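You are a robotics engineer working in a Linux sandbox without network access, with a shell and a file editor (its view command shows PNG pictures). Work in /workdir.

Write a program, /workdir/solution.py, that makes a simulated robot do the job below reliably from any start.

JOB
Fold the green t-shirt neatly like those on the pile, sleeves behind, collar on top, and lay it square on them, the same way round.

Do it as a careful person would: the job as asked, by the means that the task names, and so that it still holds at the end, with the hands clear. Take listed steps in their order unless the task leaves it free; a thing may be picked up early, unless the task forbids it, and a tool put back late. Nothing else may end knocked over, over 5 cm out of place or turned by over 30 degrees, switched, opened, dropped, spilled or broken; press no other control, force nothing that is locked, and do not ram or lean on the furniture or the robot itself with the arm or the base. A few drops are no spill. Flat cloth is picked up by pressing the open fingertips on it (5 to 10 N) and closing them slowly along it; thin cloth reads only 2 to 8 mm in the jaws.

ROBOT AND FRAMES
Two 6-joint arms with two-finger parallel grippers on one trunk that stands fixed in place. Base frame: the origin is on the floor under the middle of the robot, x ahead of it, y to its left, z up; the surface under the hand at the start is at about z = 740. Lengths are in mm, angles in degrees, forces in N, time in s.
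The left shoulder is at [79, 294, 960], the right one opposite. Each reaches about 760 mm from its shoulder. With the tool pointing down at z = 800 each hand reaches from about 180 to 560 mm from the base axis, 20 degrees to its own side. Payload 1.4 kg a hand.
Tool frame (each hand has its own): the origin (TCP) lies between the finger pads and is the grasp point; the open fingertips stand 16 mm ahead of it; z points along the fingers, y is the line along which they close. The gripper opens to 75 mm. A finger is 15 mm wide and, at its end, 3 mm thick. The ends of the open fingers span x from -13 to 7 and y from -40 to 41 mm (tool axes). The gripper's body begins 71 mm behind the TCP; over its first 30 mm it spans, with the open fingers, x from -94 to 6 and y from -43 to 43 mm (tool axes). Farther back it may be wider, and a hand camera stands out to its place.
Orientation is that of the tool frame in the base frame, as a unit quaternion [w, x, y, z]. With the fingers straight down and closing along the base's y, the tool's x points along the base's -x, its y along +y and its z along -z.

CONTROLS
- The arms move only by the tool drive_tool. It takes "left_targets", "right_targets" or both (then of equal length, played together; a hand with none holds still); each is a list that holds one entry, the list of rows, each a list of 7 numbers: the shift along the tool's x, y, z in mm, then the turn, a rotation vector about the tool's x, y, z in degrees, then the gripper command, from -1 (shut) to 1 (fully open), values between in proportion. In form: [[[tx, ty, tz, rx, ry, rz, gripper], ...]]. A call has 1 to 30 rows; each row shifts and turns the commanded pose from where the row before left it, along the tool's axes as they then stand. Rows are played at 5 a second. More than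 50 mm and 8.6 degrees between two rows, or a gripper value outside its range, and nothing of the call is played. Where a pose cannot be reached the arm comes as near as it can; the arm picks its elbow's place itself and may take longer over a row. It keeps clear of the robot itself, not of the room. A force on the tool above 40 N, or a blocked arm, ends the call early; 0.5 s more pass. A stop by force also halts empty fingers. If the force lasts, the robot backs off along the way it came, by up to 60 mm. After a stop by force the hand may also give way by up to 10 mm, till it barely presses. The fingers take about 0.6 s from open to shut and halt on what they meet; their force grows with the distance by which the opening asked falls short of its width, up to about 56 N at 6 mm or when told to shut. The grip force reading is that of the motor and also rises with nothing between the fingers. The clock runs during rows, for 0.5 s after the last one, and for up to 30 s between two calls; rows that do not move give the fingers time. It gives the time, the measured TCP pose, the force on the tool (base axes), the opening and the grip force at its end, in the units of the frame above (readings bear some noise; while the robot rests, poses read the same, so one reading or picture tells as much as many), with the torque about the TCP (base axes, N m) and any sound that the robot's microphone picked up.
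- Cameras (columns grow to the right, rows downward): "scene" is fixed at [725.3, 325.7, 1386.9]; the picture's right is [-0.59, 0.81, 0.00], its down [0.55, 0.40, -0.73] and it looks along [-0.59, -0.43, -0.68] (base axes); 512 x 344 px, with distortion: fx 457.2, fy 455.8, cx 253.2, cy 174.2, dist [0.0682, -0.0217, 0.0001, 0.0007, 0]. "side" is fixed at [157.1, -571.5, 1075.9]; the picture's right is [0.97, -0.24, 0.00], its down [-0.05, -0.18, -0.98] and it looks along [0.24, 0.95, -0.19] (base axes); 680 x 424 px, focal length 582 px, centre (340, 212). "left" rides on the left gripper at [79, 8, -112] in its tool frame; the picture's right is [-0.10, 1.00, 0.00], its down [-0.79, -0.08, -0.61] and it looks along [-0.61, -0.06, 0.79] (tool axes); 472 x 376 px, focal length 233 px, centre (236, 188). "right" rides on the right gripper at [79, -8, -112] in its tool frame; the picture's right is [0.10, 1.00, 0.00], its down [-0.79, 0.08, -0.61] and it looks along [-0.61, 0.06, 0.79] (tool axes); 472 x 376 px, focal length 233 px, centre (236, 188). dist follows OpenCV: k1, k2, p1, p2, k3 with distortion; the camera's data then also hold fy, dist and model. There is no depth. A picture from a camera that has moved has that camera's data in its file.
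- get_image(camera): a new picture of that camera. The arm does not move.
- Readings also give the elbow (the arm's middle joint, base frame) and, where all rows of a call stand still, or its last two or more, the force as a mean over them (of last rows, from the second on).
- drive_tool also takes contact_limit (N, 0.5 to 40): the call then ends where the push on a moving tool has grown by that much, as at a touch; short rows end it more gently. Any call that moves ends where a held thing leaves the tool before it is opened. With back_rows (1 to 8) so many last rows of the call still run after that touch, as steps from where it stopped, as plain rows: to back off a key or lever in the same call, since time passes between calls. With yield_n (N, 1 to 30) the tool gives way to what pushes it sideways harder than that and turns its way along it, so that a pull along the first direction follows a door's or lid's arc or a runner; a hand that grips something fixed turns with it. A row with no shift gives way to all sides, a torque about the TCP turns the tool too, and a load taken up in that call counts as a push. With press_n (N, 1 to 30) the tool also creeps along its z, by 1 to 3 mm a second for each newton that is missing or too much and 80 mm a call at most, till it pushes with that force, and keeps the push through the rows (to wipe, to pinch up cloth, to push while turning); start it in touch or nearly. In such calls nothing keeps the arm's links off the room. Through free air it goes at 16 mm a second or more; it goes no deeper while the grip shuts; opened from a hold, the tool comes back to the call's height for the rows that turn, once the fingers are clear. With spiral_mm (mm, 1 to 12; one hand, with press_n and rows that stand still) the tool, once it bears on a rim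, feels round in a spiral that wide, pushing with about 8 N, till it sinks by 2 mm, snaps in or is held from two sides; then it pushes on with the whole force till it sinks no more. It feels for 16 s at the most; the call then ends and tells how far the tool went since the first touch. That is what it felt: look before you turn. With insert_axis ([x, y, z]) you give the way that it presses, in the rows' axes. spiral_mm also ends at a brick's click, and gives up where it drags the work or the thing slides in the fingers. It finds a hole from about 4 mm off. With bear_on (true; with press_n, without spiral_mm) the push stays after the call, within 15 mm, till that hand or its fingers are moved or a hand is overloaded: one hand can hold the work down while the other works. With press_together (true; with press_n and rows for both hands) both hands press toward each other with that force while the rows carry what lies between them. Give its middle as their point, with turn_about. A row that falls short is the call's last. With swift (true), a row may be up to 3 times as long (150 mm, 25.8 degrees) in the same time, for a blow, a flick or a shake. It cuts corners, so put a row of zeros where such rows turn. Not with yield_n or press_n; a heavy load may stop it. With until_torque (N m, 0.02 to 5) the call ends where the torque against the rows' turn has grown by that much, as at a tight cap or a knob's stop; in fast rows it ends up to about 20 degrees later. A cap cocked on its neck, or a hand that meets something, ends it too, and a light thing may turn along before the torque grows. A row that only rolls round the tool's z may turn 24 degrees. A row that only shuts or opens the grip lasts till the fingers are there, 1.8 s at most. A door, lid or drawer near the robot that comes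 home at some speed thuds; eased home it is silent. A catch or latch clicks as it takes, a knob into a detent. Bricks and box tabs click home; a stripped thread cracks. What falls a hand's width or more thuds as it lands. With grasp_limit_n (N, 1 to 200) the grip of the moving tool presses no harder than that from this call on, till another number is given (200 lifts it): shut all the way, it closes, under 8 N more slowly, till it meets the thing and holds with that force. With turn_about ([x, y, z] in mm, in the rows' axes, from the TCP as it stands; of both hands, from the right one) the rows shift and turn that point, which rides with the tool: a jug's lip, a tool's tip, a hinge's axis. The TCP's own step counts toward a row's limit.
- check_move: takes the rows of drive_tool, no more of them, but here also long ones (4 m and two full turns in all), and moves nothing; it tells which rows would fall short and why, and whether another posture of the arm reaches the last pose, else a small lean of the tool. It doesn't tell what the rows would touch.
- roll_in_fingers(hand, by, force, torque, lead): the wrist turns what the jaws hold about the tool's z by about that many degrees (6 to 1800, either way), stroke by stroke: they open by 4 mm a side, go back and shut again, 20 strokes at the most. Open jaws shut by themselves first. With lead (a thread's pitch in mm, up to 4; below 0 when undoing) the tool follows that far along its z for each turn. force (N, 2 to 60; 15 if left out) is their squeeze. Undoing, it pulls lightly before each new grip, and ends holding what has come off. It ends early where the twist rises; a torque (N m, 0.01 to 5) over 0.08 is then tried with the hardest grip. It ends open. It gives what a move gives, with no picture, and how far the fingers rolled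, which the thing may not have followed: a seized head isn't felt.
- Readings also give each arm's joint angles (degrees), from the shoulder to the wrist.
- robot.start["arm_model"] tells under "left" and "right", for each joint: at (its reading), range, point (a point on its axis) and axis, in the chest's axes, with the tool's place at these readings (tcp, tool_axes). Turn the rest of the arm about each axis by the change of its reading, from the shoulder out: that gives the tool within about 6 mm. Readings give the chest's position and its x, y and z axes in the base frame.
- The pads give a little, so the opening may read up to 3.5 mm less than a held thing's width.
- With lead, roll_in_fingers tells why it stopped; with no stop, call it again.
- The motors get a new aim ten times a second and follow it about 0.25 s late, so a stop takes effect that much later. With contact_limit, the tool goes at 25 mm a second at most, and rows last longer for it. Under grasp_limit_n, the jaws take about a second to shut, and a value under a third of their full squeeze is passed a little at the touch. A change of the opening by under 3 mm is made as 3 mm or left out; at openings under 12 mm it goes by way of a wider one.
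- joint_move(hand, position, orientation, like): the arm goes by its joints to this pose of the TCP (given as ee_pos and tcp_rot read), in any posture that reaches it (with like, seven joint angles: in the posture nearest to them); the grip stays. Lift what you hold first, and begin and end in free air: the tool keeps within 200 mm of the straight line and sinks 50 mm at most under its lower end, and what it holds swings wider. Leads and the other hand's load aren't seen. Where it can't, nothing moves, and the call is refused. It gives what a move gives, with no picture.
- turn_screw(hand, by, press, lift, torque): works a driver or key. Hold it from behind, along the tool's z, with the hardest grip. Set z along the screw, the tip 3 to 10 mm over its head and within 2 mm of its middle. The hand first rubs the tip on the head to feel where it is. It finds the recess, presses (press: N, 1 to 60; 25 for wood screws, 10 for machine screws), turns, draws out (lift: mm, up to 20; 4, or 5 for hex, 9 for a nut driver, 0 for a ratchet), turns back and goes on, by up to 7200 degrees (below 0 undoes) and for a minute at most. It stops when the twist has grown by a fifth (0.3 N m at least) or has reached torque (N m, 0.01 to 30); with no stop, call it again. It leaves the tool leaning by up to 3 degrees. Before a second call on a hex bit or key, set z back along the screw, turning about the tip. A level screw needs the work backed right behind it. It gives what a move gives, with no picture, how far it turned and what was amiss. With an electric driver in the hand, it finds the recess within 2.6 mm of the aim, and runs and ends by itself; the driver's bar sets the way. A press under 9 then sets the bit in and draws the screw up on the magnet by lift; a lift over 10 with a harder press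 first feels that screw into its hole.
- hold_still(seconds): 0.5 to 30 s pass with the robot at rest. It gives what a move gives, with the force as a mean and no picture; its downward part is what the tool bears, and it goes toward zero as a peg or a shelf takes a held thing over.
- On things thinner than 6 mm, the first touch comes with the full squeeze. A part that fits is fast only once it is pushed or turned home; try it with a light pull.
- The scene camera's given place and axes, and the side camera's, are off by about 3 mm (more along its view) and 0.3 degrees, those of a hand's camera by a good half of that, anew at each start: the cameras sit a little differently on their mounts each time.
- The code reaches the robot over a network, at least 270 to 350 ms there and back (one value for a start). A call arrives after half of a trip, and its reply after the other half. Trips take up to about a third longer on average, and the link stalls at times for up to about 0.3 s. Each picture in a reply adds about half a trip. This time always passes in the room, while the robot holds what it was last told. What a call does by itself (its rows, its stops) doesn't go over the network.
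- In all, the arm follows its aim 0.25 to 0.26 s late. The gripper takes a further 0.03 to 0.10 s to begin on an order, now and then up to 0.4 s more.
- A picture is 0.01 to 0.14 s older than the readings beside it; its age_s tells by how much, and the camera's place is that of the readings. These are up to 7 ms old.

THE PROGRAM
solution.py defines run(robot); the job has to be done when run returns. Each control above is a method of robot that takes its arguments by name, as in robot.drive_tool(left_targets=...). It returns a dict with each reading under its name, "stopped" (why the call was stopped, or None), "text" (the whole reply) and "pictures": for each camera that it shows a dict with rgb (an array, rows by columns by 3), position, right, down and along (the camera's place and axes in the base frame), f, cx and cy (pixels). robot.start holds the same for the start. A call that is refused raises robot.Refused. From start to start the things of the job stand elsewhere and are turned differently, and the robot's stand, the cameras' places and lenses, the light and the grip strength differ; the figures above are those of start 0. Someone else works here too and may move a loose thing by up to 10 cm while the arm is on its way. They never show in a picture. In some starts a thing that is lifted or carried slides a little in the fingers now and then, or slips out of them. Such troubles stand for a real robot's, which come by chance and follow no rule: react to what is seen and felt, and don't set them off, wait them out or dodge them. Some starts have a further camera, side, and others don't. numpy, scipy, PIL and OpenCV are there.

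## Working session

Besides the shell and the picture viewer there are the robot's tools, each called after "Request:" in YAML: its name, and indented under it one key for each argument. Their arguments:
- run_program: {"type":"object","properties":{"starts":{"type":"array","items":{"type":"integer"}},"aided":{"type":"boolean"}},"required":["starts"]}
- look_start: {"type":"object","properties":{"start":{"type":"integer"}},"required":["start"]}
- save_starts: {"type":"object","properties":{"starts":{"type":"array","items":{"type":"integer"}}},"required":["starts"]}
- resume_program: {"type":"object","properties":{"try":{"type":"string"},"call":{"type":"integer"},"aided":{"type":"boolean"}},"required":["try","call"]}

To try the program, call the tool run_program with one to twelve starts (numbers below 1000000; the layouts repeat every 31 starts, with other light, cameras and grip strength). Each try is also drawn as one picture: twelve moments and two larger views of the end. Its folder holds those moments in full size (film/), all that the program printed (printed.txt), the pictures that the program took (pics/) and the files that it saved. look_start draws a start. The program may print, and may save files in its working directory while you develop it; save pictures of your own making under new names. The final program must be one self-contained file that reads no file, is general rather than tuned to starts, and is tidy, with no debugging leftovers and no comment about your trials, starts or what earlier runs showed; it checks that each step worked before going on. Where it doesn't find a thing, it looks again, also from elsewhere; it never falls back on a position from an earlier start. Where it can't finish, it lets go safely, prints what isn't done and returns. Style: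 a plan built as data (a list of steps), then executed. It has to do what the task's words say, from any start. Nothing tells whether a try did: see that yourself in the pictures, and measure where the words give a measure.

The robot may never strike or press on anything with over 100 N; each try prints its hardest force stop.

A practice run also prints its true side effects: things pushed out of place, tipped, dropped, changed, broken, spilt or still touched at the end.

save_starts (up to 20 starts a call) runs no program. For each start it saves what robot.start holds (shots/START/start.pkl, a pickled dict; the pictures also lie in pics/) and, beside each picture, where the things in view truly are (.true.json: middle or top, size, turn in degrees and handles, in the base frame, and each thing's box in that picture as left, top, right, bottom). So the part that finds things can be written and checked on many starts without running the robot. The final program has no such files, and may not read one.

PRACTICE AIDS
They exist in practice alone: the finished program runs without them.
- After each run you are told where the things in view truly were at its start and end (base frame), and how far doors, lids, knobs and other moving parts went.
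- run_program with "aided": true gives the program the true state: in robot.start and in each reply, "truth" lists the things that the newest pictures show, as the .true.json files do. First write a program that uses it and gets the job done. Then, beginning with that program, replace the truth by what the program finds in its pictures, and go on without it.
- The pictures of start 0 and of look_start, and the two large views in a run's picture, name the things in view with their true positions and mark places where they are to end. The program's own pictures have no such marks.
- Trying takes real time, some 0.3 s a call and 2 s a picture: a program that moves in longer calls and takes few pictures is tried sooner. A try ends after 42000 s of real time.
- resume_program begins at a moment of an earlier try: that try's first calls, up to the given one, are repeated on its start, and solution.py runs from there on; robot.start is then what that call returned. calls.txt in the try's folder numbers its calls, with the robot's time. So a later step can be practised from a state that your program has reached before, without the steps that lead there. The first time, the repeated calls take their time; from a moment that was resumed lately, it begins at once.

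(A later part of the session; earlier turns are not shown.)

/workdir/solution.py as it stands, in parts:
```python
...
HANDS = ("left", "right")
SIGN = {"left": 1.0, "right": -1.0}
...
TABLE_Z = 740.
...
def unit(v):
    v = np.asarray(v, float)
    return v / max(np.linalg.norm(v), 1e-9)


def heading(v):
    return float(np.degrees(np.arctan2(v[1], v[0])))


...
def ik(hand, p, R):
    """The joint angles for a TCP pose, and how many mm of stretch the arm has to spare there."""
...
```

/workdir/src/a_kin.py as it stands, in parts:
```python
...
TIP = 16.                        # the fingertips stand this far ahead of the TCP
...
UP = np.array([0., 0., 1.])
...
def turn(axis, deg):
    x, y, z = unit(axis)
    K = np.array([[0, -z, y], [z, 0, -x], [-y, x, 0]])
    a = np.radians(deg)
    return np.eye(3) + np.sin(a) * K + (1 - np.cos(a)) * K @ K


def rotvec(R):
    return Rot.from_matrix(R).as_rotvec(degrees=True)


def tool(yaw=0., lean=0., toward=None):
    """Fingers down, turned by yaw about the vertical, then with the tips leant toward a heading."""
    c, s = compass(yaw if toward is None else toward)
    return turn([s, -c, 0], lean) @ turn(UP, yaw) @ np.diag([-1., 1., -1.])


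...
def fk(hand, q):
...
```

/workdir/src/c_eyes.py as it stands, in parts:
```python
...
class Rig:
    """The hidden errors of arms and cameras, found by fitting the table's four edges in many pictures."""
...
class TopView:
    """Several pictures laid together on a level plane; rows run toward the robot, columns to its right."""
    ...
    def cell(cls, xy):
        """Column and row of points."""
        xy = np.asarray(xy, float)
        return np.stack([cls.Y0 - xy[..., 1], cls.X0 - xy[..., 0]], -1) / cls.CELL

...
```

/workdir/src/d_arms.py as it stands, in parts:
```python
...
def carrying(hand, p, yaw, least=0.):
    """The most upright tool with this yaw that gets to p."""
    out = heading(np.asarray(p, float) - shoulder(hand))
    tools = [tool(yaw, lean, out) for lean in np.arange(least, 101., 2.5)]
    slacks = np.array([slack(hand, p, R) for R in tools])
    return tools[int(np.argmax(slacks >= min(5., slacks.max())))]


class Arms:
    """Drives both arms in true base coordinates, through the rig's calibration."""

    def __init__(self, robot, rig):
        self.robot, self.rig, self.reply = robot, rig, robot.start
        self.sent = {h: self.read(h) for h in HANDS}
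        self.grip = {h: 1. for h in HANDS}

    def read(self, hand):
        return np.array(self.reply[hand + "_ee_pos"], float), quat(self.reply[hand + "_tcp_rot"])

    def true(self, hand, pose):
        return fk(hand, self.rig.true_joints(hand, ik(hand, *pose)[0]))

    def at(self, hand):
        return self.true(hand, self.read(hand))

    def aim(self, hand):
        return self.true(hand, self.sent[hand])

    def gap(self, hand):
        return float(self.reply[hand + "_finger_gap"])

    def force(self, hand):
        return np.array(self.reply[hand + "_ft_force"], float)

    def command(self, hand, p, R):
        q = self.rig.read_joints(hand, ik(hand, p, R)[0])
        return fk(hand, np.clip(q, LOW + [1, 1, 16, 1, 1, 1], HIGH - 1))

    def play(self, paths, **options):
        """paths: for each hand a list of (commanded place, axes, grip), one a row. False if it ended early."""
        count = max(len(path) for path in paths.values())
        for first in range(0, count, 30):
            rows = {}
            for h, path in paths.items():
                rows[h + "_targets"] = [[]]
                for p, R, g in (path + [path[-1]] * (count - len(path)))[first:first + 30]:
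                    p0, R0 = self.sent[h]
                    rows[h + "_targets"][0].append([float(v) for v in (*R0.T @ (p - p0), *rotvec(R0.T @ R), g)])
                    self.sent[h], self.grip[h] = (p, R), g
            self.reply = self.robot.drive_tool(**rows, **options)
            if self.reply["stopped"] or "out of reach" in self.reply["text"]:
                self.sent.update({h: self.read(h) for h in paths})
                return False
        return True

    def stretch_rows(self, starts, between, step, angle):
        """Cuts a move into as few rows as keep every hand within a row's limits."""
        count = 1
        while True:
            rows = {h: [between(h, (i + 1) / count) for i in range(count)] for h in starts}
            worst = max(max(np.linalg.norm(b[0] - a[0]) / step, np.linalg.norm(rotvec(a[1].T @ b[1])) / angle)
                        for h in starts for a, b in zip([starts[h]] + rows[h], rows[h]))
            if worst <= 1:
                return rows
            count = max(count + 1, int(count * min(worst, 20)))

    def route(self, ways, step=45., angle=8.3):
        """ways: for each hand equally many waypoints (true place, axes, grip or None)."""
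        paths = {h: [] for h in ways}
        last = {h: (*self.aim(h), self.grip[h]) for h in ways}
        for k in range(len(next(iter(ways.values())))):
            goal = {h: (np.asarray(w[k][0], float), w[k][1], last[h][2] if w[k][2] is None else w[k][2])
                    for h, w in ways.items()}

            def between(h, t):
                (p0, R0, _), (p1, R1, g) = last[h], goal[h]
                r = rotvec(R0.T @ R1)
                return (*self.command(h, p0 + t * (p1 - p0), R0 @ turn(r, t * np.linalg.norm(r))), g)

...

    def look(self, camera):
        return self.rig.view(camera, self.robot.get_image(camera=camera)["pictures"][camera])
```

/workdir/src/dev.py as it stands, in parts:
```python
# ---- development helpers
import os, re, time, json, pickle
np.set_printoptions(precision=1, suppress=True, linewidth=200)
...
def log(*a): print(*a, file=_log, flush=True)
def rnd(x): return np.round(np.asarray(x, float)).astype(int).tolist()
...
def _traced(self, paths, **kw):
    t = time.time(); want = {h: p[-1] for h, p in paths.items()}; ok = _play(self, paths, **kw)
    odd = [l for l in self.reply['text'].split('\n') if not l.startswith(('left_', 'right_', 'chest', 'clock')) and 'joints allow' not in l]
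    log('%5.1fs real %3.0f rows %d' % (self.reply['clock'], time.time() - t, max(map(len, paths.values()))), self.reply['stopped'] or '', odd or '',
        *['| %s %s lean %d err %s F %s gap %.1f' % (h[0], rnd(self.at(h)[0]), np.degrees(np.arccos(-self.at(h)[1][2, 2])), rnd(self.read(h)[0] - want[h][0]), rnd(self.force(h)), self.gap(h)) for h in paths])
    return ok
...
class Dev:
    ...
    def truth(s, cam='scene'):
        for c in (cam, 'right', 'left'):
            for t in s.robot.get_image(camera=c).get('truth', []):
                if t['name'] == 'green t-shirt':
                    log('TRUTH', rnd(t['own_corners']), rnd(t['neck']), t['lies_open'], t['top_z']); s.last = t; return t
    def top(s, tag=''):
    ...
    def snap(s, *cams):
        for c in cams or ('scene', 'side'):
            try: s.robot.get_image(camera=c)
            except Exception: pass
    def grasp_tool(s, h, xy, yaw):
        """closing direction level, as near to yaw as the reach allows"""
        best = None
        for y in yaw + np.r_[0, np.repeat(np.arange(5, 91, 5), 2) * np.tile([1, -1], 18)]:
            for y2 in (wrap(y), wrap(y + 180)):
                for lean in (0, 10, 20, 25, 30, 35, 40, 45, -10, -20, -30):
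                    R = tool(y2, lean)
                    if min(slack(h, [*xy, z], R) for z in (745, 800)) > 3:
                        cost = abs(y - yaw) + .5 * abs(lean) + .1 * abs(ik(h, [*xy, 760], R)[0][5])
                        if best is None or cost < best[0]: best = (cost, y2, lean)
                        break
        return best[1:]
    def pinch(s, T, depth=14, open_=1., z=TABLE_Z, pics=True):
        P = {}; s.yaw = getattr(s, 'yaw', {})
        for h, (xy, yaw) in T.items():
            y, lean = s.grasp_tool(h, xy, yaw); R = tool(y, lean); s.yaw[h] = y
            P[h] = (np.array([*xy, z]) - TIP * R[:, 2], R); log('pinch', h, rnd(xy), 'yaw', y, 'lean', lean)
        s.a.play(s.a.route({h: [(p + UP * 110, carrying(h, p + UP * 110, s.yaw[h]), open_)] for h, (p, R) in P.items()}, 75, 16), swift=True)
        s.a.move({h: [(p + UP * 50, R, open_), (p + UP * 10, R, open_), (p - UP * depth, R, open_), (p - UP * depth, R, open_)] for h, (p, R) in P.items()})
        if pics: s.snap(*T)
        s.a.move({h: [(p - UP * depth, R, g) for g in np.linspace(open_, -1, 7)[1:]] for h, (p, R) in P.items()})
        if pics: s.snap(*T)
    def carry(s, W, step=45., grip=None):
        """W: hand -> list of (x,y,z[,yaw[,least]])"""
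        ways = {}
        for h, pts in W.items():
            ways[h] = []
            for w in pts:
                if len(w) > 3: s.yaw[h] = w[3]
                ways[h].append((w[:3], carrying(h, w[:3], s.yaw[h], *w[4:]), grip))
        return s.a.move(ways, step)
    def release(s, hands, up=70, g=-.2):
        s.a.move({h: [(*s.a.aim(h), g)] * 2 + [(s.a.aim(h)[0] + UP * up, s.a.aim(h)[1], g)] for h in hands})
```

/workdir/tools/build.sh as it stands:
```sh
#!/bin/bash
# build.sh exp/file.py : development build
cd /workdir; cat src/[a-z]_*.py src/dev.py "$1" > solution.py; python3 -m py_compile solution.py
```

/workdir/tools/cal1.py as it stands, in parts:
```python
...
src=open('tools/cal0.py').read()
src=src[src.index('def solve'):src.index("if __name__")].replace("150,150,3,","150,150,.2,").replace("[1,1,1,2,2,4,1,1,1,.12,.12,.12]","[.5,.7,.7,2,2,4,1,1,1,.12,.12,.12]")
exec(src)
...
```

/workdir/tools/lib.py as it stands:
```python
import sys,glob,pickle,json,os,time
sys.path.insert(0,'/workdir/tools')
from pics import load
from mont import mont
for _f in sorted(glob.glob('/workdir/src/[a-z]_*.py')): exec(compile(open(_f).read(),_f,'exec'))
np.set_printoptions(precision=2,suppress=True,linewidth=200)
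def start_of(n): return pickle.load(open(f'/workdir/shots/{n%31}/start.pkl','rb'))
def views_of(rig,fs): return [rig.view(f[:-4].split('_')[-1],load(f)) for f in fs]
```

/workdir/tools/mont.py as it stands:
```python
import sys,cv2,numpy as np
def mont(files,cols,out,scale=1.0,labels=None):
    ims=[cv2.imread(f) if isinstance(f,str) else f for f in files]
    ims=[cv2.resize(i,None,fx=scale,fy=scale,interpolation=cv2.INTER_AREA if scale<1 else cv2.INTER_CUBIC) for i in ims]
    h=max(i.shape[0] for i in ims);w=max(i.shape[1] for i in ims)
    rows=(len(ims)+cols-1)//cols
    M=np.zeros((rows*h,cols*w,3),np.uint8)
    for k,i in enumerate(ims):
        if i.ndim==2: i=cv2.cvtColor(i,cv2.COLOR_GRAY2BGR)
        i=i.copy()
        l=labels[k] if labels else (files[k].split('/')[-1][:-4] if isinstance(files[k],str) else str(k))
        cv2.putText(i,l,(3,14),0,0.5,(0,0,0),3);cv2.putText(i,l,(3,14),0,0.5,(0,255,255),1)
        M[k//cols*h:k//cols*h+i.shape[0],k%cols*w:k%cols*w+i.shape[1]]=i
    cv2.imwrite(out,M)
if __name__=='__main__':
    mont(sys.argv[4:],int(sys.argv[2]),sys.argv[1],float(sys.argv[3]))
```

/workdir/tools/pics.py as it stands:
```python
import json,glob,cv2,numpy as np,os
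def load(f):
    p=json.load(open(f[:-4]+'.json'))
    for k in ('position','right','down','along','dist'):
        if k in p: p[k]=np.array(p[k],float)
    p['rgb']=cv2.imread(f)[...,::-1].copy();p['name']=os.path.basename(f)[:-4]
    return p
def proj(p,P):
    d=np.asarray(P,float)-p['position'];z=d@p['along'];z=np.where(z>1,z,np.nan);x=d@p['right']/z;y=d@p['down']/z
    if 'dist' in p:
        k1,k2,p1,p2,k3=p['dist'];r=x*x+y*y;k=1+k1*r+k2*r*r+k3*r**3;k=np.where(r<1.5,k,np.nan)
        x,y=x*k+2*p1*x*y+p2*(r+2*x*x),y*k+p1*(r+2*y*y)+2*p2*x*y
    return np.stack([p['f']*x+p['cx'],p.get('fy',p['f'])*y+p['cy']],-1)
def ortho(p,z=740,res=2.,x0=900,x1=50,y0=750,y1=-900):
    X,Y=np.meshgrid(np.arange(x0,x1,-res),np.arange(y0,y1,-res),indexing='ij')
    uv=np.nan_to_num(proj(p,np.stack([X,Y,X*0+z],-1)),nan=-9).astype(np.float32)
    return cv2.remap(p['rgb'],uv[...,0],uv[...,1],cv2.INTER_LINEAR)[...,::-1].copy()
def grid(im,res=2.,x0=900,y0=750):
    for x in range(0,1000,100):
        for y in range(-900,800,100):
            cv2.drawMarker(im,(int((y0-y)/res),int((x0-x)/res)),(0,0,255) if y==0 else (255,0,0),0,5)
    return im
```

View /workdir/runs/008_start93/top00.png

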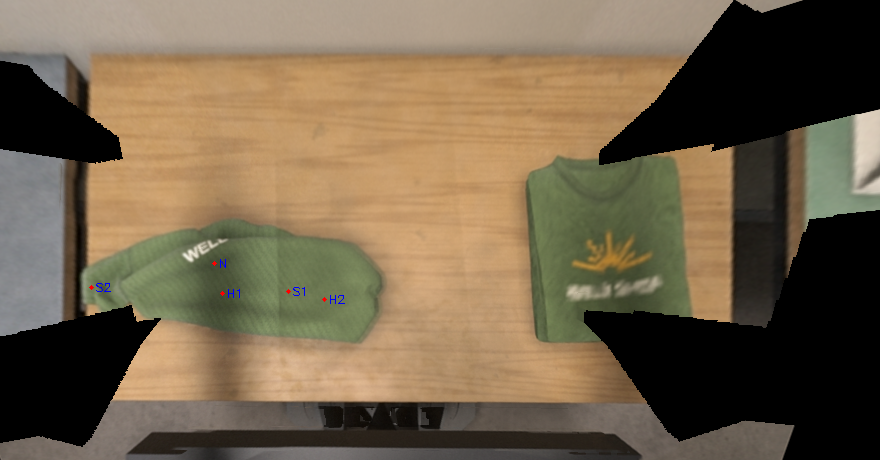

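View /workdir/runs/008_start124/top00.png

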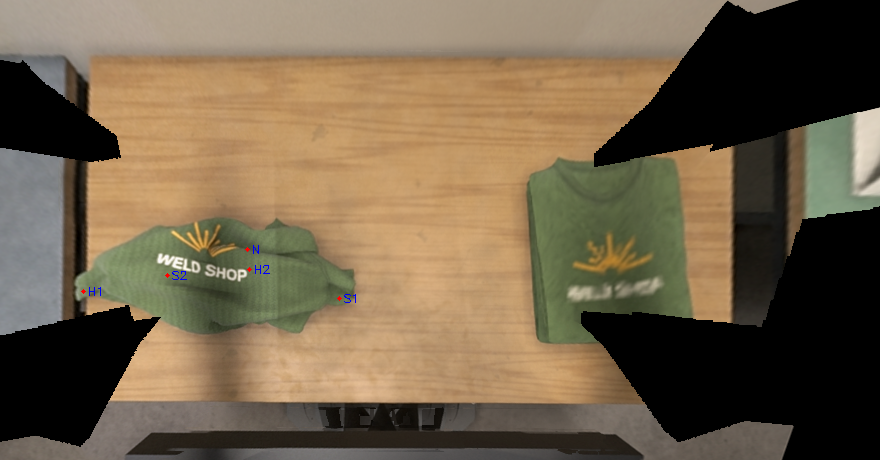

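```bash
cd /workdir; cat > /tmp/rep.py <<'E'
exec(open('/workdir/tools/lib.py').read())
import signal
st=start_of(0)
class Fake: start=st
rig=Rig(st); rig.__dict__.update(pickle.load(open('/workdir/runs/008_start0/rig.pkl','rb')))
a=Arms(Fake(),rig)
for xy,y,lean in (([355,267],95,45),([313,201],-180,-20)):
    a.sent['right']=fk('right',np.array([20, 10, 70, 84, 74, 110.]))
    R=tool(y,lean);p=np.array([*xy,740])-TIP*R[:,2]
    goal=(p+UP*110,carrying('right',p+UP*110,y))
    p0,R0=a.aim('right'); r=rotvec(R0.T@goal[1])
    for n in (20,200,2000):
        rows=[a.command('right',p0+t*(goal[0]-p0),R0@turn(r,t*np.linalg.norm(r))) for t in np.linspace(0,1,n)]
        print(xy,n,'worst jump deg',max(np.linalg.norm(rotvec(u[1].T@v[1])) for u,v in zip(rows,rows[1:])))
E
timeout 100 python3 /tmp/rep.py; cat runs/008_start31/calls.txt | tail -5 | cut -c1-200; cat runs/008_start31/printed.txt | tail -5; cat runs/008_start0/printed.txt | tail; grep -n "stopped" runs/008_start124/log.txt | cut -c1-600
```

```text
[355, 267] 20 worst jump deg 122.62148186520724
[355, 267] 200 worst jump deg 125.67679045129168
[355, 267] 2000 worst jump deg 125.96781830852368
[313, 201] 20 worst jump deg 123.31674529700338
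[313, 201] 200 worst jump deg 125.74753675058342
[313, 201] 2000 worst jump deg 125.97484096122592
35 34.1 s get_image
36 37.0 s drive_tool
37 37.3 s get_image
38 39.4 s drive_tool
39 39.8 s get_image
/workdir/runs/008_start31 1
/workdir/runs/008_start0 0
17: 35.5s real  97 rows 6 stopped in row 5 (left hand): the held thing left the tool; the commanded pose is now the measured one ['stopped in row 5 (left hand): the held thing left the tool; the commanded pose is now the measured one'] | l [352, 172, 762] lean 3 err [0, -13, 20] F [1, 0, 1] gap 11.0
```

```bash
cd /workdir
cat > /tmp/h.py <<'E'
exec(open('/workdir/tools/lib.py').read())
st=start_of(0)
rig=Rig(st); rig.__dict__.update(pickle.load(open('/workdir/runs/008_start93/rig.pkl','rb')))
fs=sorted(glob.glob('/workdir/runs/008_start93/pics/*.png')); print([os.path.basename(f) for f in fs])
fs=[f for f in fs if f.endswith(('left.png','right.png'))]
V=views_of(rig,fs[14:22]); print([os.path.basename(f) for f in fs[14:22]])
tv=TopView(V,rig.table); im=tv.rgb[...,::-1].copy()
k=4;c0=np.int32(tv.cell([640,330]));c1=np.int32(tv.cell([230,-200]))
im=cv2.resize(im[c0[1]:c1[1],c0[0]:c1[0]],None,fx=k,fy=k,interpolation=cv2.INTER_CUBIC)
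for p,n in zip([[334,193],[448,83],[302,122],[417,260],[537,116]],('H1','H2','S1','S2','N')):
    c=np.int32((tv.cell(p)-c0+.5)*k);cv2.circle(im,c,3,(0,0,255),-1);cv2.putText(im,n,c+5,0,.6,(255,0,0),2)
cv2.imwrite('/workdir/v/a.png',im)
E
timeout 100 python3 /tmp/h.py
```

```text
['000_left.png', '000_right.png', '000_scene.png', '000_side.png', '002_left.png', '003_right.png', '005_left.png', '007_right.png', '009_left.png', '010_right.png', '012_left.png', '014_right.png', '016_left.png', '017_right.png', '020_left.png', '021_right.png', '023_left.png', '024_right.png', '026_left.png', '028_right.png', '030_left.png', '031_right.png', '033_left.png', '034_right.png', '036_scene.png', '037_scene.png', '040_left.png', '043_left.png', '045_scene.png', '046_side.png', '047_scene.png', '049_scene.png', '050_side.png', '053_left.png', '054_right.png', '057_left.png', '058_right.png', '060_left.png', '061_right.png', '062_left.png']
['023_left.png', '024_right.png', '026_left.png', '028_right.png', '030_left.png', '031_right.png', '033_left.png', '034_right.png']
```

View /workdir/v/a.png

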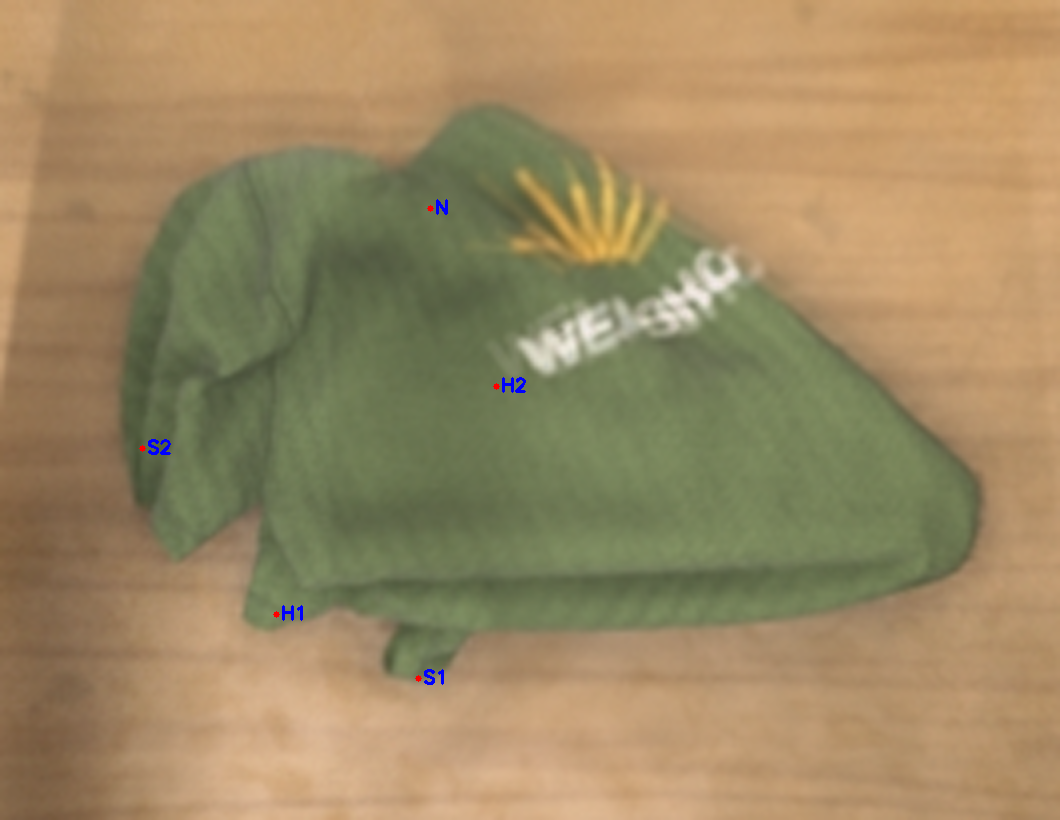

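```bash
cd /workdir; python3 - <<'E'
s=open('src/d_arms.py').read()
i=s.index('    def play(self'); j=s.index('    def look(self')
new='''    def play(self, paths, **options):
        """paths: for each hand a list of (commanded place, axes, grip), one a row. False if it ended early."""
        count = max(len(path) for path in paths.values())
        for first in range(0, count, 30):
            rows = {}
            for h, path in paths.items():
                rows[h + "_targets"] = [[]]
                for p, R, g in (path + [path[-1]] * (count - len(path)))[first:first + 30]:
                    p0, R0 = self.sent[h]
                    rows[h + "_targets"][0].append([float(v) for v in (*R0.T @ (p - p0), *rotvec(R0.T @ R), g)])
                    self.sent[h], self.grip[h] = (p, R), g
            self.reply = self.robot.drive_tool(**rows, **options)
            if self.reply["stopped"] or "out of reach" in self.reply["text"]:
                self.sent.update({h: self.read(h) for h in paths})
                return False
        return True

    @staticmethod
    def cut(starts, between, step, angle):
        """Cuts a move into as few rows as keep every hand within a row's limits."""
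        def size(a, b):
            return max(max(np.linalg.norm(b[h][0] - a[h][0]) / step,
                           np.linalg.norm(rotvec(a[h][1].T @ b[h][1])) / angle) for h in starts)

        shares = np.linspace(0, 1, 9)
        fine = [starts] + [{h: between(h, t) for h in starts} for t in shares[1:]]
        length = np.cumsum([0] + [size(a, b) + 1e-6 for a, b in zip(fine, fine[1:])])
        rows, last = [], starts
        for t in np.interp(np.linspace(0, length[-1], int(1.02 * length[-1]) + 2)[1:], length, shares):
            row = {h: between(h, t) for h in starts}
            parts = int(size(last, row) / 1.03) + 1
            rows += [{h: (*blend(last[h], row[h], (i + 1) / parts), row[h][2]) for h in starts} for i in range(parts)]
            last = row
        return {h: [row[h] for row in rows] for h in starts}

    def route(self, ways, step=45., angle=8.2):
        """ways: for each hand equally many waypoints (true place, axes, grip or None)."""
        paths = {h: [] for h in ways}
        last = {h: (*self.aim(h), self.grip[h]) for h in ways}
        for k in range(len(next(iter(ways.values())))):
            goal = {h: (np.asarray(w[k][0], float), w[k][1], last[h][2] if w[k][2] is None else w[k][2])
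                    for h, w in ways.items()}
            joints = {h: (ik(h, *last[h][:2])[0], ik(h, *goal[h][:2])[0]) for h in ways}

            def between(h, t):
                p, R = blend(last[h], goal[h], t)
                q0, q1 = joints[h]
                if abs(q1[5] - q0[5]) > 100:
                    R = fk(h, q0 + t * (q1 - q0))[1]
                return (*self.command(h, p, R), goal[h][2])

            starts = {h: paths[h][-1] if paths[h] else self.sent[h] for h in ways}
            for h, rows in self.cut(starts, between, step, angle).items():
                paths[h] += rows
            last = goal
        return paths

    def move(self, ways, step=45., **options):
        return self.play(self.route(ways, step, 20. if options.get("swift") else 8.2), **options)

    def posture(self, goals):
        """Goes by the joints to the given readings, with open fingers."""
        now = {h: ik(h, *self.sent[h])[0] for h in goals}
        rows = self.cut({h: self.sent[h] for h in goals},
                        lambda h, t: (*fk(h, now[h] + t * (np.array(goals[h]) - now[h])), 1.), 80., 18.)
        return self.play(rows, swift=True)

'''
s=s[:i]+new+s[j:]
s=s.replace('''class Arms:''','''def blend(a, b, share):
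    """The pose part of the way from a to b."""
    r = rotvec(a[1].T @ b[1])
    return a[0] + share * (b[0] - a[0]), a[1] @ turn(r, share * np.linalg.norm(r))


class Arms:''')
open('src/d_arms.py','w').write(s)

s=open('src/dev.py').read()
s=s.replace("import os, re, time, json, pickle","""import os, re, time, json, pickle, signal, traceback
class Watchdog(BaseException): pass
def _bark(*a): raise Watchdog()
_T0 = time.time(); WALL = [5400]
def guarded(f):
    def run(robot):
        try:
            signal.signal(signal.SIGPROF, _bark); signal.setitimer(signal.ITIMER_PROF, 400, 5)
        except Exception as e: log('no watchdog', e)
        try: f(robot)
        except BaseException:
            log(traceback.format_exc()); print(traceback.format_exc()[-400:])
        finally:
            try: signal.setitimer(signal.ITIMER_PROF, 0)
            except Exception: pass
        log('wall', int(time.time() - _T0))
    return run""")
s=s.replace("    t = time.time(); want =","    if time.time() - _T0 > WALL[0]: raise Watchdog()\n    t = time.time(); want =")
s=s.replace("self.reply['stopped'] or '', odd or '',","[o[:110] for o in odd] or '',")
i=s.index('    def pinch(s'); j=s.index('    def carry(s')
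s=s[:i]+'''    def pinch(s, T, depth=10, open_=.6, z=TABLE_Z, pics=True, rows=6):
        P = {}; s.yaw = getattr(s, 'yaw', {})
        for h, (xy, yaw) in T.items():
            y, lean = s.grasp_tool(h, xy, yaw); R = tool(y, lean); s.yaw[h] = y
            P[h] = (np.array([*xy, z]) - TIP * R[:, 2], R); log('pinch', h, rnd(xy), 'asked', int(yaw), 'yaw', y, 'lean', lean)
        s.a.move({h: [(p + UP * 110, carrying(h, p + UP * 110, s.yaw[h]), open_)] for h, (p, R) in P.items()}, 75, swift=True)
        s.a.move({h: [(p + UP * 50, R, open_), (p + UP * 10, R, open_), (p - UP * depth, R, open_)] for h, (p, R) in P.items()})
        if pics: s.snap(*T)
        for k in range(3):
            gs = np.r_[np.linspace(min(s.a.grip[h] for h in T), -1, rows + 1)[1:], -1] if k == 0 else [-1, -1]
            if s.a.move({h: [(p - UP * (depth + .3 * i), R, g) for i, g in enumerate(gs, 1)] for h, (p, R) in P.items()}): break
        if pics: s.snap(*T)
'''+s[j:]
s=s.replace("    def carry(s, W, step=45., grip=None):","    def carry(s, W, step=45., grip=None, **kw):").replace("return s.a.move(ways, step)","return s.a.move(ways, step, **kw)")
s=s.replace("s.a.move({h: [(*s.a.aim(h), g)] * 2 + [","s.a.move({h: [(s.a.aim(h)[0] + UP * k, s.a.aim(h)[1], g) for k in (.5, 1)] + [")
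s=s.replace("return best[1:]","if best is None: raise ValueError('out of reach %s %s' % (h, rnd(xy)))\n        return best[1:]")
open('src/dev.py','w').write(s)
E
cat > tools/dry.py <<'E'
"""dry.py start... : runs solution.py against a fake robot (limits, reach, exceptions)"""
import sys,os,pickle,json,copy,time,numpy as np
from scipy.spatial.transform import Rotation as Rot
src=open('/workdir/solution.py').read()
for n in map(int,sys.argv[1:]):
    d=f'/tmp/dry/x_start{n}';os.makedirs(d,exist_ok=True);os.chdir(d);open('log.txt','w')
    G={'__name__':'sol'};exec(compile(src,'solution.py','exec'),G)
    st=pickle.load(open(f'/workdir/shots/{n%31}/start.pkl','rb'))
    import glob
    tr=json.load(open(glob.glob(f'/workdir/shots/{n%31}/**/*scene.true.json',recursive=True)[0]))
    if isinstance(tr,dict): tr=[v for v in tr.values() if isinstance(v,list)][0]
    class Fake:
        class Refused(Exception): pass
        start=dict(st,truth=tr);clock=0;rows=0
        pose={h:(np.array(st[h+'_ee_pos'],float),G['quat'](st[h+'_tcp_rot'])) for h in G['HANDS']};gap={'left':75,'right':75}
        def reply(s,text=''):
            r=dict(s.start,clock=s.clock,stopped=None,text=text)
            for h,(p,R) in s.pose.items():
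                q=Rot.from_matrix(R).as_quat();r[h+'_ee_pos']=list(p);r[h+'_tcp_rot']=[q[3],*q[:3]];r[h+'_finger_gap']=s.gap[h]
            return r
        def drive_tool(s,**k):
            m=3 if k.get('swift') else 1;text=''
            for h in G['HANDS']:
                if h+'_targets' not in k: continue
                rows=k[h+'_targets'][0];assert 1<=len(rows)<=30
                for r in rows:
                    assert np.linalg.norm(r[:3])<=50*m and np.linalg.norm(r[3:6])<=8.6*m and -1<=r[6]<=1,r
                    p,R=s.pose[h];s.pose[h]=(p+R@r[:3],R@Rot.from_rotvec(r[3:6],degrees=True).as_matrix());s.gap[h]=max(6,37.5*(1+r[6]))
                    if G['slack'](h,*s.pose[h])<-.5: text='SLACK %s %s'%(h,s.pose[h][0].round())
            s.clock+=.2*len(rows)+.8
            return s.reply(text)
        def hold_still(s,seconds): s.clock+=seconds;return s.reply()
        def get_image(s,camera):
            if camera not in st['pictures']: raise s.Refused()
            return dict(stopped=None,text='',truth=tr,pictures={camera:st['pictures'][camera]})
    G['Rig'].fit=lambda self,V:(self.x.__setitem__(slice(0,4),[195,895,-704,592]),.9)[1]
    t=time.time();f=Fake();G['run'](f);print(n,'sim',round(f.clock),'cpu',round(time.time()-t,1),os.popen('grep -c SLACK log.txt').read().strip(),'slack')
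E
cat > exp/e2.py <<'E'
@guarded
def run(robot):
    WALL[0]=2400
    d=Dev(robot);v=d.start//31;a=d.a
    def corners():
        t=d.truth();return [np.array(p[:2]) for p in t['own_corners']]+[np.array(t['neck'][:2])]
    H1,H2,S1,S2,N=corners();yc=120
    def both(path,D,**k): return d.carry({h:[(w[0],yc+SIGN[h]*D/2,w[1],*w[2:]) for w in path] for h in HANDS},**k)
    def stretch(z,D0,D1,x=400):
        for D in range(D0,D1,30):
            both([(x,z)],D)
            if a.force('right')[1]-a.force('left')[1]>17 or min(a.gap(h) for h in HANDS)<1: break
        D=np.linalg.norm(a.at('left')[0]-a.at('right')[0]);log('D',D);return D
    def lay(D,mode):
        if mode=='away':
            both([(360,1150),(260,1320)],D);d.snap();d.truth()
            both([(330,1240),(480,1020),(600,880),(690,775)],D)
        if mode=='toward':
            both([(450,1150),(590,1300)],D);d.snap();d.truth()
            both([(640,1200),(520,1030),(380,880),(230,775)],D)
        if mode=='fling':
            both([(360,1150),(280,1300)],D);d.snap();d.truth()
            both([(620,1220),(560,1020),(400,860)],D,step=145,swift=True);both([(230,775)],D)
        d.snap();d.release(HANDS);d.top()
    mode=('away','toward','fling')[v%3]
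    if v<3:
        d.pinch({'left':(S2+[-5,-3],0),'right':(S1+[14,-3],0)})
        d.carry({'left':[(420,270,880),(400,yc+200,1000,0)],'right':[(320,110,850),(400,yc-200,1000,0)]})
        D=stretch(1000,480,760)-10;d.snap();d.truth();lay(D,mode)
    elif v<6:
        d.pinch({'left':(S2+[-5,-3],0)})
        d.carry({'left':[(420,275,830),(470,320,900)]})
        H1,H2,S1,S2,N=corners()
        d.pinch({'right':(H1+[12,0],0)})
        d.carry({'left':[(450,320,930),(400,yc+170,1000,0)],'right':[(*a.aim('right')[0][:2],850),(400,yc-170,1000,0)]})
        D=stretch(1000,370,640)-10;d.snap();d.truth();lay(D,mode)
    elif v<8:
        # diagonal: hem corner and the far sleeve
        d.pinch({'left':(H1+[10,2],0)})
        d.carry({'left':[(350,200,800),(400,290,880)]})
        H1,H2,S1,S2,N=corners()
        d.pinch({'right':(S1+[14,-3],0)})
        d.carry({'left':[(400,300,930),(400,yc+220,1000,0)],'right':[(*a.aim('right')[0][:2],850),(400,yc-220,1000,0)]})
        D=stretch(1000,540,900)-10;d.snap();d.truth();lay(D,mode)
    H1,H2,S1,S2,N=corners();c=(H1+H2+2*N)/4
    P=sorted([H1,H2],key=lambda p:-p[1])
    d.pinch({h:(p+18*unit(c-p),heading(c-p)) for h,p in zip(HANDS,P)})
    d.carry({h:[(*a.aim(h)[0][:2],860),(400,yc+SIGN[h]*140,1000,0)] for h in HANDS})
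    D=stretch(1000,320,620)-10;d.snap();d.truth();lay(D,('fling','away','toward')[v%3])
E
tools/build.sh exp/e2.py; timeout 500 python3 tools/dry.py 0 31 62 93 124 155 186 217; cut -c1-200 /tmp/dry/x_start62/log.txt | tail -42
```

```text
0 sim 79 cpu 1.5 0 slack
31 sim 80 cpu 1.4 0 slack
62 sim 80 cpu 1.4 0 slack
93 sim 91 cpu 1.4 0 slack
124 sim 92 cpu 1.4 0 slack
155 sim 91 cpu 1.4 0 slack
186 sim 89 cpu 1.4 0 slack
217 sim 90 cpu 1.4 0 slack
 31.6s real   0 rows 1 [''] | l [400, 465, 1000] lean 7 err [0, 0, 0] F [0, 0, -2] gap 6.0 | r [400, -225, 1000] lean 4 err [0, 0, 0] F [1, 0, 0] gap 6.0
 32.6s real   0 rows 1 [''] | l [400, 480, 1000] lean 7 err [0, 0, 0] F [0, 0, -2] gap 6.0 | r [400, -240, 1000] lean 4 err [0, 0, 0] F [1, 0, 0] gap 6.0
 33.6s real   0 rows 1 [''] | l [400, 495, 1000] lean 7 err [0, 0, 0] F [0, 0, -2] gap 6.0 | r [400, -255, 1000] lean 4 err [0, 0, 0] F [1, 0, 0] gap 6.0
D 749.9885386367574
TRUTH [[334, 193, 741], [448, 83, 745], [302, 122, 744], [417, 260, 741]] [537, 116, 741] 0.24 818.0
 36.2s real   0 rows 9 [''] | l [280, 490, 1300] lean 60 err [0, 0, 0] F [0, 0, -2] gap 6.0 | r [280, -250, 1300] lean 64 err [0, 0, 0] F [1, 0, 0] gap 6.0
TRUTH [[334, 193, 741], [448, 83, 745], [302, 122, 744], [417, 260, 741]] [537, 116, 741] 0.24 818.0
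 38.6s real   0 rows 8 [''] | l [400, 490, 860] lean 0 err [0, 0, 0] F [0, 0, -2] gap 6.0 | r [400, -250, 860] lean 0 err [0, 0, 0] F [1, 0, 0] gap 6.0
 40.4s real   0 rows 5 [''] | l [230, 490, 775] lean 0 err [0, 0, 0] F [0, 0, -2] gap 6.0 | r [230, -250, 775] lean 0 err [0, 0, 0] F [1, 0, 0] gap 6.0
 42.0s real   0 rows 4 [''] | l [230, 490, 845] lean 0 err [0, 0, 0] F [0, 0, -2] gap 30.0 | r [230, -250, 845] lean 0 err [0, 0, 0] F [1, 0, 0] gap 30.0
 44.0s real   0 rows 6 [''] | l [400, 270, 1090] lean 16 err [0, 0, 0] F [0, 0, -2] gap 75.0 | r [399, -250, 1094] lean 15 err [0, 0, 0] F [1, 0, 0] gap 75.0
 45.2s real   0 rows 2 [''] | l [393, 203, 1116] lean 24 err [0, 0, 0] F [0, 0, -2] gap 75.0 | r [392, -198, 1120] lean 26 err [0, 0, 0] F [1, 0, 0] gap 75.0
 46.4s real   0 rows 2 [''] | l [384, 100, 1113] lean 23 err [0, 0, 0] F [0, 0, -2] gap 75.0 | r [384, -100, 1113] lean 23 err [0, 0, 0] F [1, 0, 0] gap 75.0
TRUTH [[334, 193, 741], [448, 83, 745], [302, 122, 744], [417, 260, 741]] [537, 116, 741] 0.24 818.0
TRUTH [[334, 193, 741], [448, 83, 745], [302, 122, 744], [417, 260, 741]] [537, 116, 741] 0.24 818.0
pinch left [350, 185] asked -26 yaw -26.916554616951345 lean 0
pinch right [454, 100] asked 70 yaw 70.01689347810003 lean 25
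 49.0s real   0 rows 9 [''] | l [350, 185, 866] lean 0 err [0, 0, 0] F [0, 0, -2] gap 60.0 | r [452, 94, 865] lean 22 err [0, 0, 0] F [1, 0, 0] gap 60.0
 50.6s real   0 rows 4 [''] | l [350, 185, 746] lean 0 err [0, 0, 0] F [0, 0, -2] gap 60.0 | r [452, 94, 745] lean 24 err [0, 0, 0] F [1, 0, 0] gap 60.0
 52.8s real   0 rows 7 [''] | l [350, 185, 744] lean 0 err [0, 0, 0] F [0, 0, -2] gap 6.0 | r [452, 94, 742] lean 24 err [0, 0, 0] F [1, 0, 0] gap 6.0
 56.0s real   0 rows 12 [''] | l [400, 260, 1000] lean 2 err [0, 0, 0] F [0, 0, -2] gap 6.0 | r [400, -20, 1000] lean 12 err [0, 0, 0] F [1, 0, 0] gap 6.0
 57.0s real   0 rows 1 [''] | l [400, 280, 1000] lean 2 err [0, 0, 0] F [0, 0, -2] gap 6.0 | r [400, -40, 1000] lean 12 err [0, 0, 0] F [1, 0, 0] gap 6.0
 58.0s real   0 rows 1 [''] | l [400, 295, 1000] lean 2 err [0, 0, 0] F [0, 0, -2] gap 6.0 | r [400, -55, 1000] lean 9 err [0, 0, 0] F [1, 0, 0] gap 6.0
 59.0s real   0 rows 1 [''] | l [400, 310, 1000] lean 2 err [0, 0, 0] F [0, 0, -2] gap 6.0 | r [400, -70, 1000] lean 9 err [0, 0, 0] F [1, 0, 0] gap 6.0
 60.0s real   0 rows 1 [''] | l [400, 325, 1000] lean 2 err [0, 0, 0] F [0, 0, -2] gap 6.0 | r [400, -85, 1000] lean 7 err [0, 0, 0] F [1, 0, 0] gap 6.0
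 61.0s real   0 rows 1 [''] | l [400, 340, 1000] lean 2 err [0, 0, 0] F [0, 0, -2] gap 6.0 | r [400, -100, 1000] lean 7 err [0, 0, 0] F [1, 0, 0] gap 6.0
 62.0s real   0 rows 1 [''] | l [400, 355, 1000] lean 4 err [0, 0, 0] F [0, 0, -2] gap 6.0 | r [400, -115, 1000] lean 7 err [0, 0, 0] F [1, 0, 0] gap 6.0
 63.0s real   0 rows 1 [''] | l [400, 370, 1000] lean 4 err [0, 0, 0] F [0, 0, -2] gap 6.0 | r [400, -130, 1000] lean 7 err [0, 0, 0] F [1, 0, 0] gap 6.0
 64.0s real   0 rows 1 [''] | l [400, 385, 1000] lean 4 err [0, 0, 0] F [0, 0, -2] gap 6.0 | r [400, -145, 1000] lean 4 err [0, 0, 0] F [1, 0, 0] gap 6.0
 65.0s real   0 rows 1 [''] | l [400, 400, 1000] lean 4 err [0, 0, 0] F [0, 0, -2] gap 6.0 | r [400, -160, 1000] lean 4 err [0, 0, 0] F [1, 0, 0] gap 6.0
 66.0s real   0 rows 1 [''] | l [400, 415, 1000] lean 4 err [0, 0, 0] F [0, 0, -2] gap 6.0 | r [400, -175, 1000] lean 4 err [0, 0, 0] F [1, 0, 0] gap 6.0
D 590.001023093142
TRUTH [[334, 193, 741], [448, 83, 745], [302, 122, 744], [417, 260, 741]] [537, 116, 741] 0.24 818.0
 69.0s real   0 rows 11 [''] | l [590, 410, 1300] lean 82 err [0, 0, 0] F [0, 0, -2] gap 6.0 | r [590, -170, 1300] lean 85 err [0, 0, 0] F [1, 0, 0] gap 6.0
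TRUTH [[334, 193, 741], [448, 83, 745], [302, 122, 744], [417, 260, 741]] [537, 116, 741] 0.24 818.0
 73.8s real   0 rows 20 [''] | l [230, 410, 775] lean 0 err [0, 0, 0] F [0, 0, -2] gap 6.0 | r [230, -170, 775] lean 0 err [0, 0, 0] F [1, 0, 0] gap 6.0
 75.4s real   0 rows 4 [''] | l [230, 410, 845] lean 0 err [0, 0, 0] F [0, 0, -2] gap 30.0 | r [230, -170, 845] lean 0 err [0, 0, 0] F [1, 0, 0] gap 30.0
 77.4s real   0 rows 6 [''] | l [400, 270, 1090] lean 16 err [0, 0, 0] F [0, 0, -2] gap 75.0 | r [399, -250, 1094] lean 15 err [0, 0, 0] F [1, 0, 0] gap 75.0
 78.6s real   0 rows 2 [''] | l [393, 203, 1116] lean 24 err [0, 0, 0] F [0, 0, -2] gap 75.0 | r [392, -198, 1120] lean 26 err [0, 0, 0] F [1, 0, 0] gap 75.0
 79.8s real   0 rows 2 [''] | l [384, 100, 1113] lean 23 err [0, 0, 0] F [0, 0, -2] gap 75.0 | r [384, -100, 1113] lean 23 err [0, 0, 0] F [1, 0, 0] gap 75.0
TRUTH [[334, 193, 741], [448, 83, 745], [302, 122, 744], [417, 260, 741]] [537, 116, 741] 0.24 818.0
wall 1
```

Request:
run_program:
  starts: [0,31,62,93,124,155,186,217]
  aided: true

```text
start 0: the program ran to its end; ended at 94 s after 72 calls; force stops 0; side effects: shop tee is still touched; picture: runs/009_start0/film.png
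truly, at the start (base frame, mm): green t-shirt middle [424.0, 78.0, 761.0], its own corners (two of the hem, then the upper outer ends) [[334.0, 193.0, 741.0], [448.0, 83.0, 745.0], [302.0, 122.0, 744.0], [417.0, 260.0, 741.0]], the middle of its top edge [537.0, 116.0, 741.0], 24% lying open
truly, at the end (base frame, mm): green t-shirt middle [642.0, 97.0, 760.0], its own corners (two of the hem, then the upper outer ends) [[638.0, -52.0, 752.0], [652.0, 49.0, 744.0], [697.0, -85.0, 766.0], [695.0, 353.0, 768.0]], the middle of its top edge [548.0, 152.0, 751.0], 23% lying open; folded green t-shirt middle [511.0, -424.0, 749.0], turned -86.0 degrees; folded green t-shirt middle [508.0, -434.0, 769.0], turned -84.0 degrees
^^
  File "solution.py", line 458, in move
    return self.play(self.route(ways, step, 20. if options.get("swift") else 8.2), **options)
           ~~~~~~~~~^^^^^^^^^^^^^^^^^^^^^^^^^^^^^^^^^^^^^^^^^^^^^^^^^^^^^^^^^^^^^^^^^^^^^^^^^
  File "solution.py", line 495, in _traced
    if time.time() - _T0 > WALL[0]: raise Watchdog()
                                    ^^^^^^^^^^^^^^^^
<run_path>.Watchdog

start 31: the program ran to its end; ended at 78 s after 59 calls; force stops 0; side effects: shop tee is still touched; picture: runs/009_start31/film.png
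truly, at the start (base frame, mm): green t-shirt middle [424.0, 78.0, 761.0], its own corners (two of the hem, then the upper outer ends) [[334.0, 193.0, 741.0], [448.0, 83.0, 745.0], [302.0, 122.0, 744.0], [417.0, 260.0, 741.0]], the middle of its top edge [537.0, 116.0, 741.0], 24% lying open
truly, at the end (base frame, mm): green t-shirt middle [334.0, 135.0, 754.0], its own corners (two of the hem, then the upper outer ends) [[248.0, 48.0, 768.0], [607.0, 23.0, 767.0], [226.0, -188.0, 769.0], [230.0, 438.0, 762.0]], the middle of its top edge [372.0, 138.0, 742.0], 39% lying open; folded green t-shirt middle [511.0, -424.0, 749.0], turned -86.0 degrees; folded green t-shirt middle [508.0, -434.0, 769.0], turned -84.0 degrees
^^
  File "solution.py", line 458, in move
    return self.play(self.route(ways, step, 20. if options.get("swift") else 8.2), **options)
           ~~~~~~~~~^^^^^^^^^^^^^^^^^^^^^^^^^^^^^^^^^^^^^^^^^^^^^^^^^^^^^^^^^^^^^^^^^^^^^^^^^
  File "solution.py", line 495, in _traced
    if time.time() - _T0 > WALL[0]: raise Watchdog()
                                    ^^^^^^^^^^^^^^^^
<run_path>.Watchdog

start 62: the program ran to its end; ended at 123 s after 97 calls; force stops 0; side effects: none; picture: runs/009_start62/film.png
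truly, at the start (base frame, mm): green t-shirt middle [424.0, 78.0, 761.0], its own corners (two of the hem, then the upper outer ends) [[334.0, 193.0, 741.0], [448.0, 83.0, 745.0], [302.0, 122.0, 744.0], [417.0, 260.0, 741.0]], the middle of its top edge [537.0, 116.0, 741.0], 24% lying open
truly, at the end (base frame, mm): green t-shirt middle [339.0, 99.0, 755.0], its own corners (two of the hem, then the upper outer ends) [[258.0, -50.0, 741.0], [366.0, 8.0, 769.0], [226.0, -97.0, 747.0], [231.0, 355.0, 750.0]], the middle of its top edge [434.0, 165.0, 742.0], 35% lying open

start 93: the program ran to its end; ended at 89 s after 62 calls; force stops 0; side effects: shop tee is still touched; picture: runs/009_start93/film.png
truly, at the start (base frame, mm): green t-shirt middle [424.0, 78.0, 761.0], its own corners (two of the hem, then the upper outer ends) [[334.0, 194.0, 741.0], [448.0, 84.0, 745.0], [302.0, 122.0, 744.0], [417.0, 260.0, 741.0]], the middle of its top edge [537.0, 116.0, 741.0], 24% lying open
truly, at the end (base frame, mm): green t-shirt middle [522.0, 177.0, 754.0], its own corners (two of the hem, then the upper outer ends) [[676.0, -75.0, 762.0], [398.0, -117.0, 742.0], [278.0, 255.0, 741.0], [693.0, 357.0, 774.0]], the middle of its top edge [480.0, 367.0, 768.0], 55% lying open; folded green t-shirt middle [508.0, -434.0, 769.0], turned -84.0 degrees; folded green t-shirt middle [511.0, -424.0, 749.0], turned -86.0 degrees
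^^
  File "solution.py", line 458, in move
    return self.play(self.route(ways, step, 20. if options.get("swift") else 8.2), **options)
           ~~~~~~~~~^^^^^^^^^^^^^^^^^^^^^^^^^^^^^^^^^^^^^^^^^^^^^^^^^^^^^^^^^^^^^^^^^^^^^^^^^
  File "solution.py", line 495, in _traced
    if time.time() - _T0 > WALL[0]: raise Watchdog()
                                    ^^^^^^^^^^^^^^^^
<run_path>.Watchdog

start 124: the program ran to its end; ended at 112 s after 94 calls; force stops 0; side effects: shop tee is still touched; picture: runs/009_start124/film.png
truly, at the start (base frame, mm): green t-shirt middle [424.0, 78.0, 761.0], its own corners (two of the hem, then the upper outer ends) [[334.0, 193.0, 741.0], [448.0, 83.0, 745.0], [302.0, 122.0, 744.0], [417.0, 260.0, 741.0]], the middle of its top edge [537.0, 116.0, 741.0], 24% lying open
truly, at the end (base frame, mm): green t-shirt middle [426.0, 174.0, 750.0], its own corners (two of the hem, then the upper outer ends) [[177.0, -89.0, 685.0], [560.0, 1.0, 742.0], [523.0, 277.0, 741.0], [228.0, 362.0, 750.0]], the middle of its top edge [536.0, 289.0, 772.0], 57% lying open; folded green t-shirt middle [511.0, -424.0, 749.0], turned -86.0 degrees; folded green t-shirt middle [508.0, -434.0, 769.0], turned -84.0 degrees
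^^
  File "solution.py", line 458, in move
    return self.play(self.route(ways, step, 20. if options.get("swift") else 8.2), **options)
           ~~~~~~~~~^^^^^^^^^^^^^^^^^^^^^^^^^^^^^^^^^^^^^^^^^^^^^^^^^^^^^^^^^^^^^^^^^^^^^^^^^
  File "solution.py", line 495, in _traced
    if time.time() - _T0 > WALL[0]: raise Watchdog()
                                    ^^^^^^^^^^^^^^^^
<run_path>.Watchdog

start 155: the program ran to its end; ended at 121 s after 99 calls; force stops 0; side effects: none; picture: runs/009_start155/film.png
truly, at the start (base frame, mm): green t-shirt middle [424.0, 78.0, 761.0], its own corners (two of the hem, then the upper outer ends) [[334.0, 193.0, 741.0], [448.0, 83.0, 745.0], [302.0, 122.0, 744.0], [417.0, 260.0, 741.0]], the middle of its top edge [537.0, 116.0, 741.0], 24% lying open
truly, at the end (base frame, mm): green t-shirt middle [397.0, 175.0, 748.0], its own corners (two of the hem, then the upper outer ends) [[172.0, -87.0, 680.0], [563.0, -169.0, 748.0], [349.0, 306.0, 741.0], [225.0, 377.0, 749.0]], the middle of its top edge [540.0, 291.0, 775.0], 56% lying open
.posture({'left': l, 'right': r}); V += [s.a.look(h) for h in HANDS]
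    ~~~~~~~~~~~^^^^^^^^^^^^^^^^^^^^^^^^^
  File "solution.py", line 465, in posture
    return self.play(rows, swift=True)
           ~~~~~~~~~^^^^^^^^^^^^^^^^^^
  File "solution.py", line 495, in _traced
    if time.time() - _T0 > WALL[0]: raise Watchdog()
                                    ^^^^^^^^^^^^^^^^
<run_path>.Watchdog

start 186: the program ran to its end; ended at 89 s after 68 calls; force stops 0; side effects: none; picture: runs/009_start186/film.png
truly, at the start (base frame, mm): green t-shirt middle [424.0, 78.0, 761.0], its own corners (two of the hem, then the upper outer ends) [[334.0, 193.0, 741.0], [448.0, 83.0, 745.0], [302.0, 122.0, 744.0], [417.0, 260.0, 741.0]], the middle of its top edge [537.0, 116.0, 741.0], 24% lying open
truly, at the end (base frame, mm): green t-shirt middle [501.0, 394.0, 762.0], its own corners (two of the hem, then the upper outer ends) [[673.0, 422.0, 774.0], [317.0, 471.0, 774.0], [305.0, 344.0, 741.0], [598.0, 499.0, 770.0]], the middle of its top edge [415.0, 471.0, 760.0], 22% lying open
^^^^^^^^^
  File "solution.py", line 553, in pinch
    y, lean = s.grasp_tool(h, xy, yaw); R = tool(y, lean); s.yaw[h] = y
              ~~~~~~~~~~~~^^^^^^^^^^^^
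  File "solution.py", line 548, in grasp_tool
    if best is None: raise ValueError('out of reach %s %s' % (h, rnd(xy)))
                     ^^^^^^^^^^^^^^^^^^^^^^^^^^^^^^^^^^^^^^^^^^^^^^^^^^^^^
ValueError: out of reach right [655, 425]

start 217: the program ran to its end; ended at 96 s after 76 calls; force stops 4, the hardest at 41 N; side effects: shop tee is still touched; picture: runs/009_start217/film.png
truly, at the start (base frame, mm): green t-shirt middle [424.0, 78.0, 761.0], its own corners (two of the hem, then the upper outer ends) [[334.0, 193.0, 741.0], [448.0, 83.0, 745.0], [302.0, 122.0, 744.0], [417.0, 260.0, 741.0]], the middle of its top edge [537.0, 116.0, 741.0], 24% lying open
truly, at the end (base frame, mm): green t-shirt middle [422.0, 39.0, 762.0], its own corners (two of the hem, then the upper outer ends) [[194.0, 171.0, 750.0], [435.0, 17.0, 758.0], [229.0, 21.0, 741.0], [595.0, 49.0, 760.0]], the middle of its top edge [551.0, 88.0, 751.0], 22% lying open
^^
  File "solution.py", line 458, in move
    return self.play(self.route(ways, step, 20. if options.get("swift") else 8.2), **options)
           ~~~~~~~~~^^^^^^^^^^^^^^^^^^^^^^^^^^^^^^^^^^^^^^^^^^^^^^^^^^^^^^^^^^^^^^^^^^^^^^^^^
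  File "solution.py", line 495, in _traced
    if time.time() - _T0 > WALL[0]: raise Watchdog()
                                    ^^^^^^^^^^^^^^^^
<run_path>.Watchdog
```

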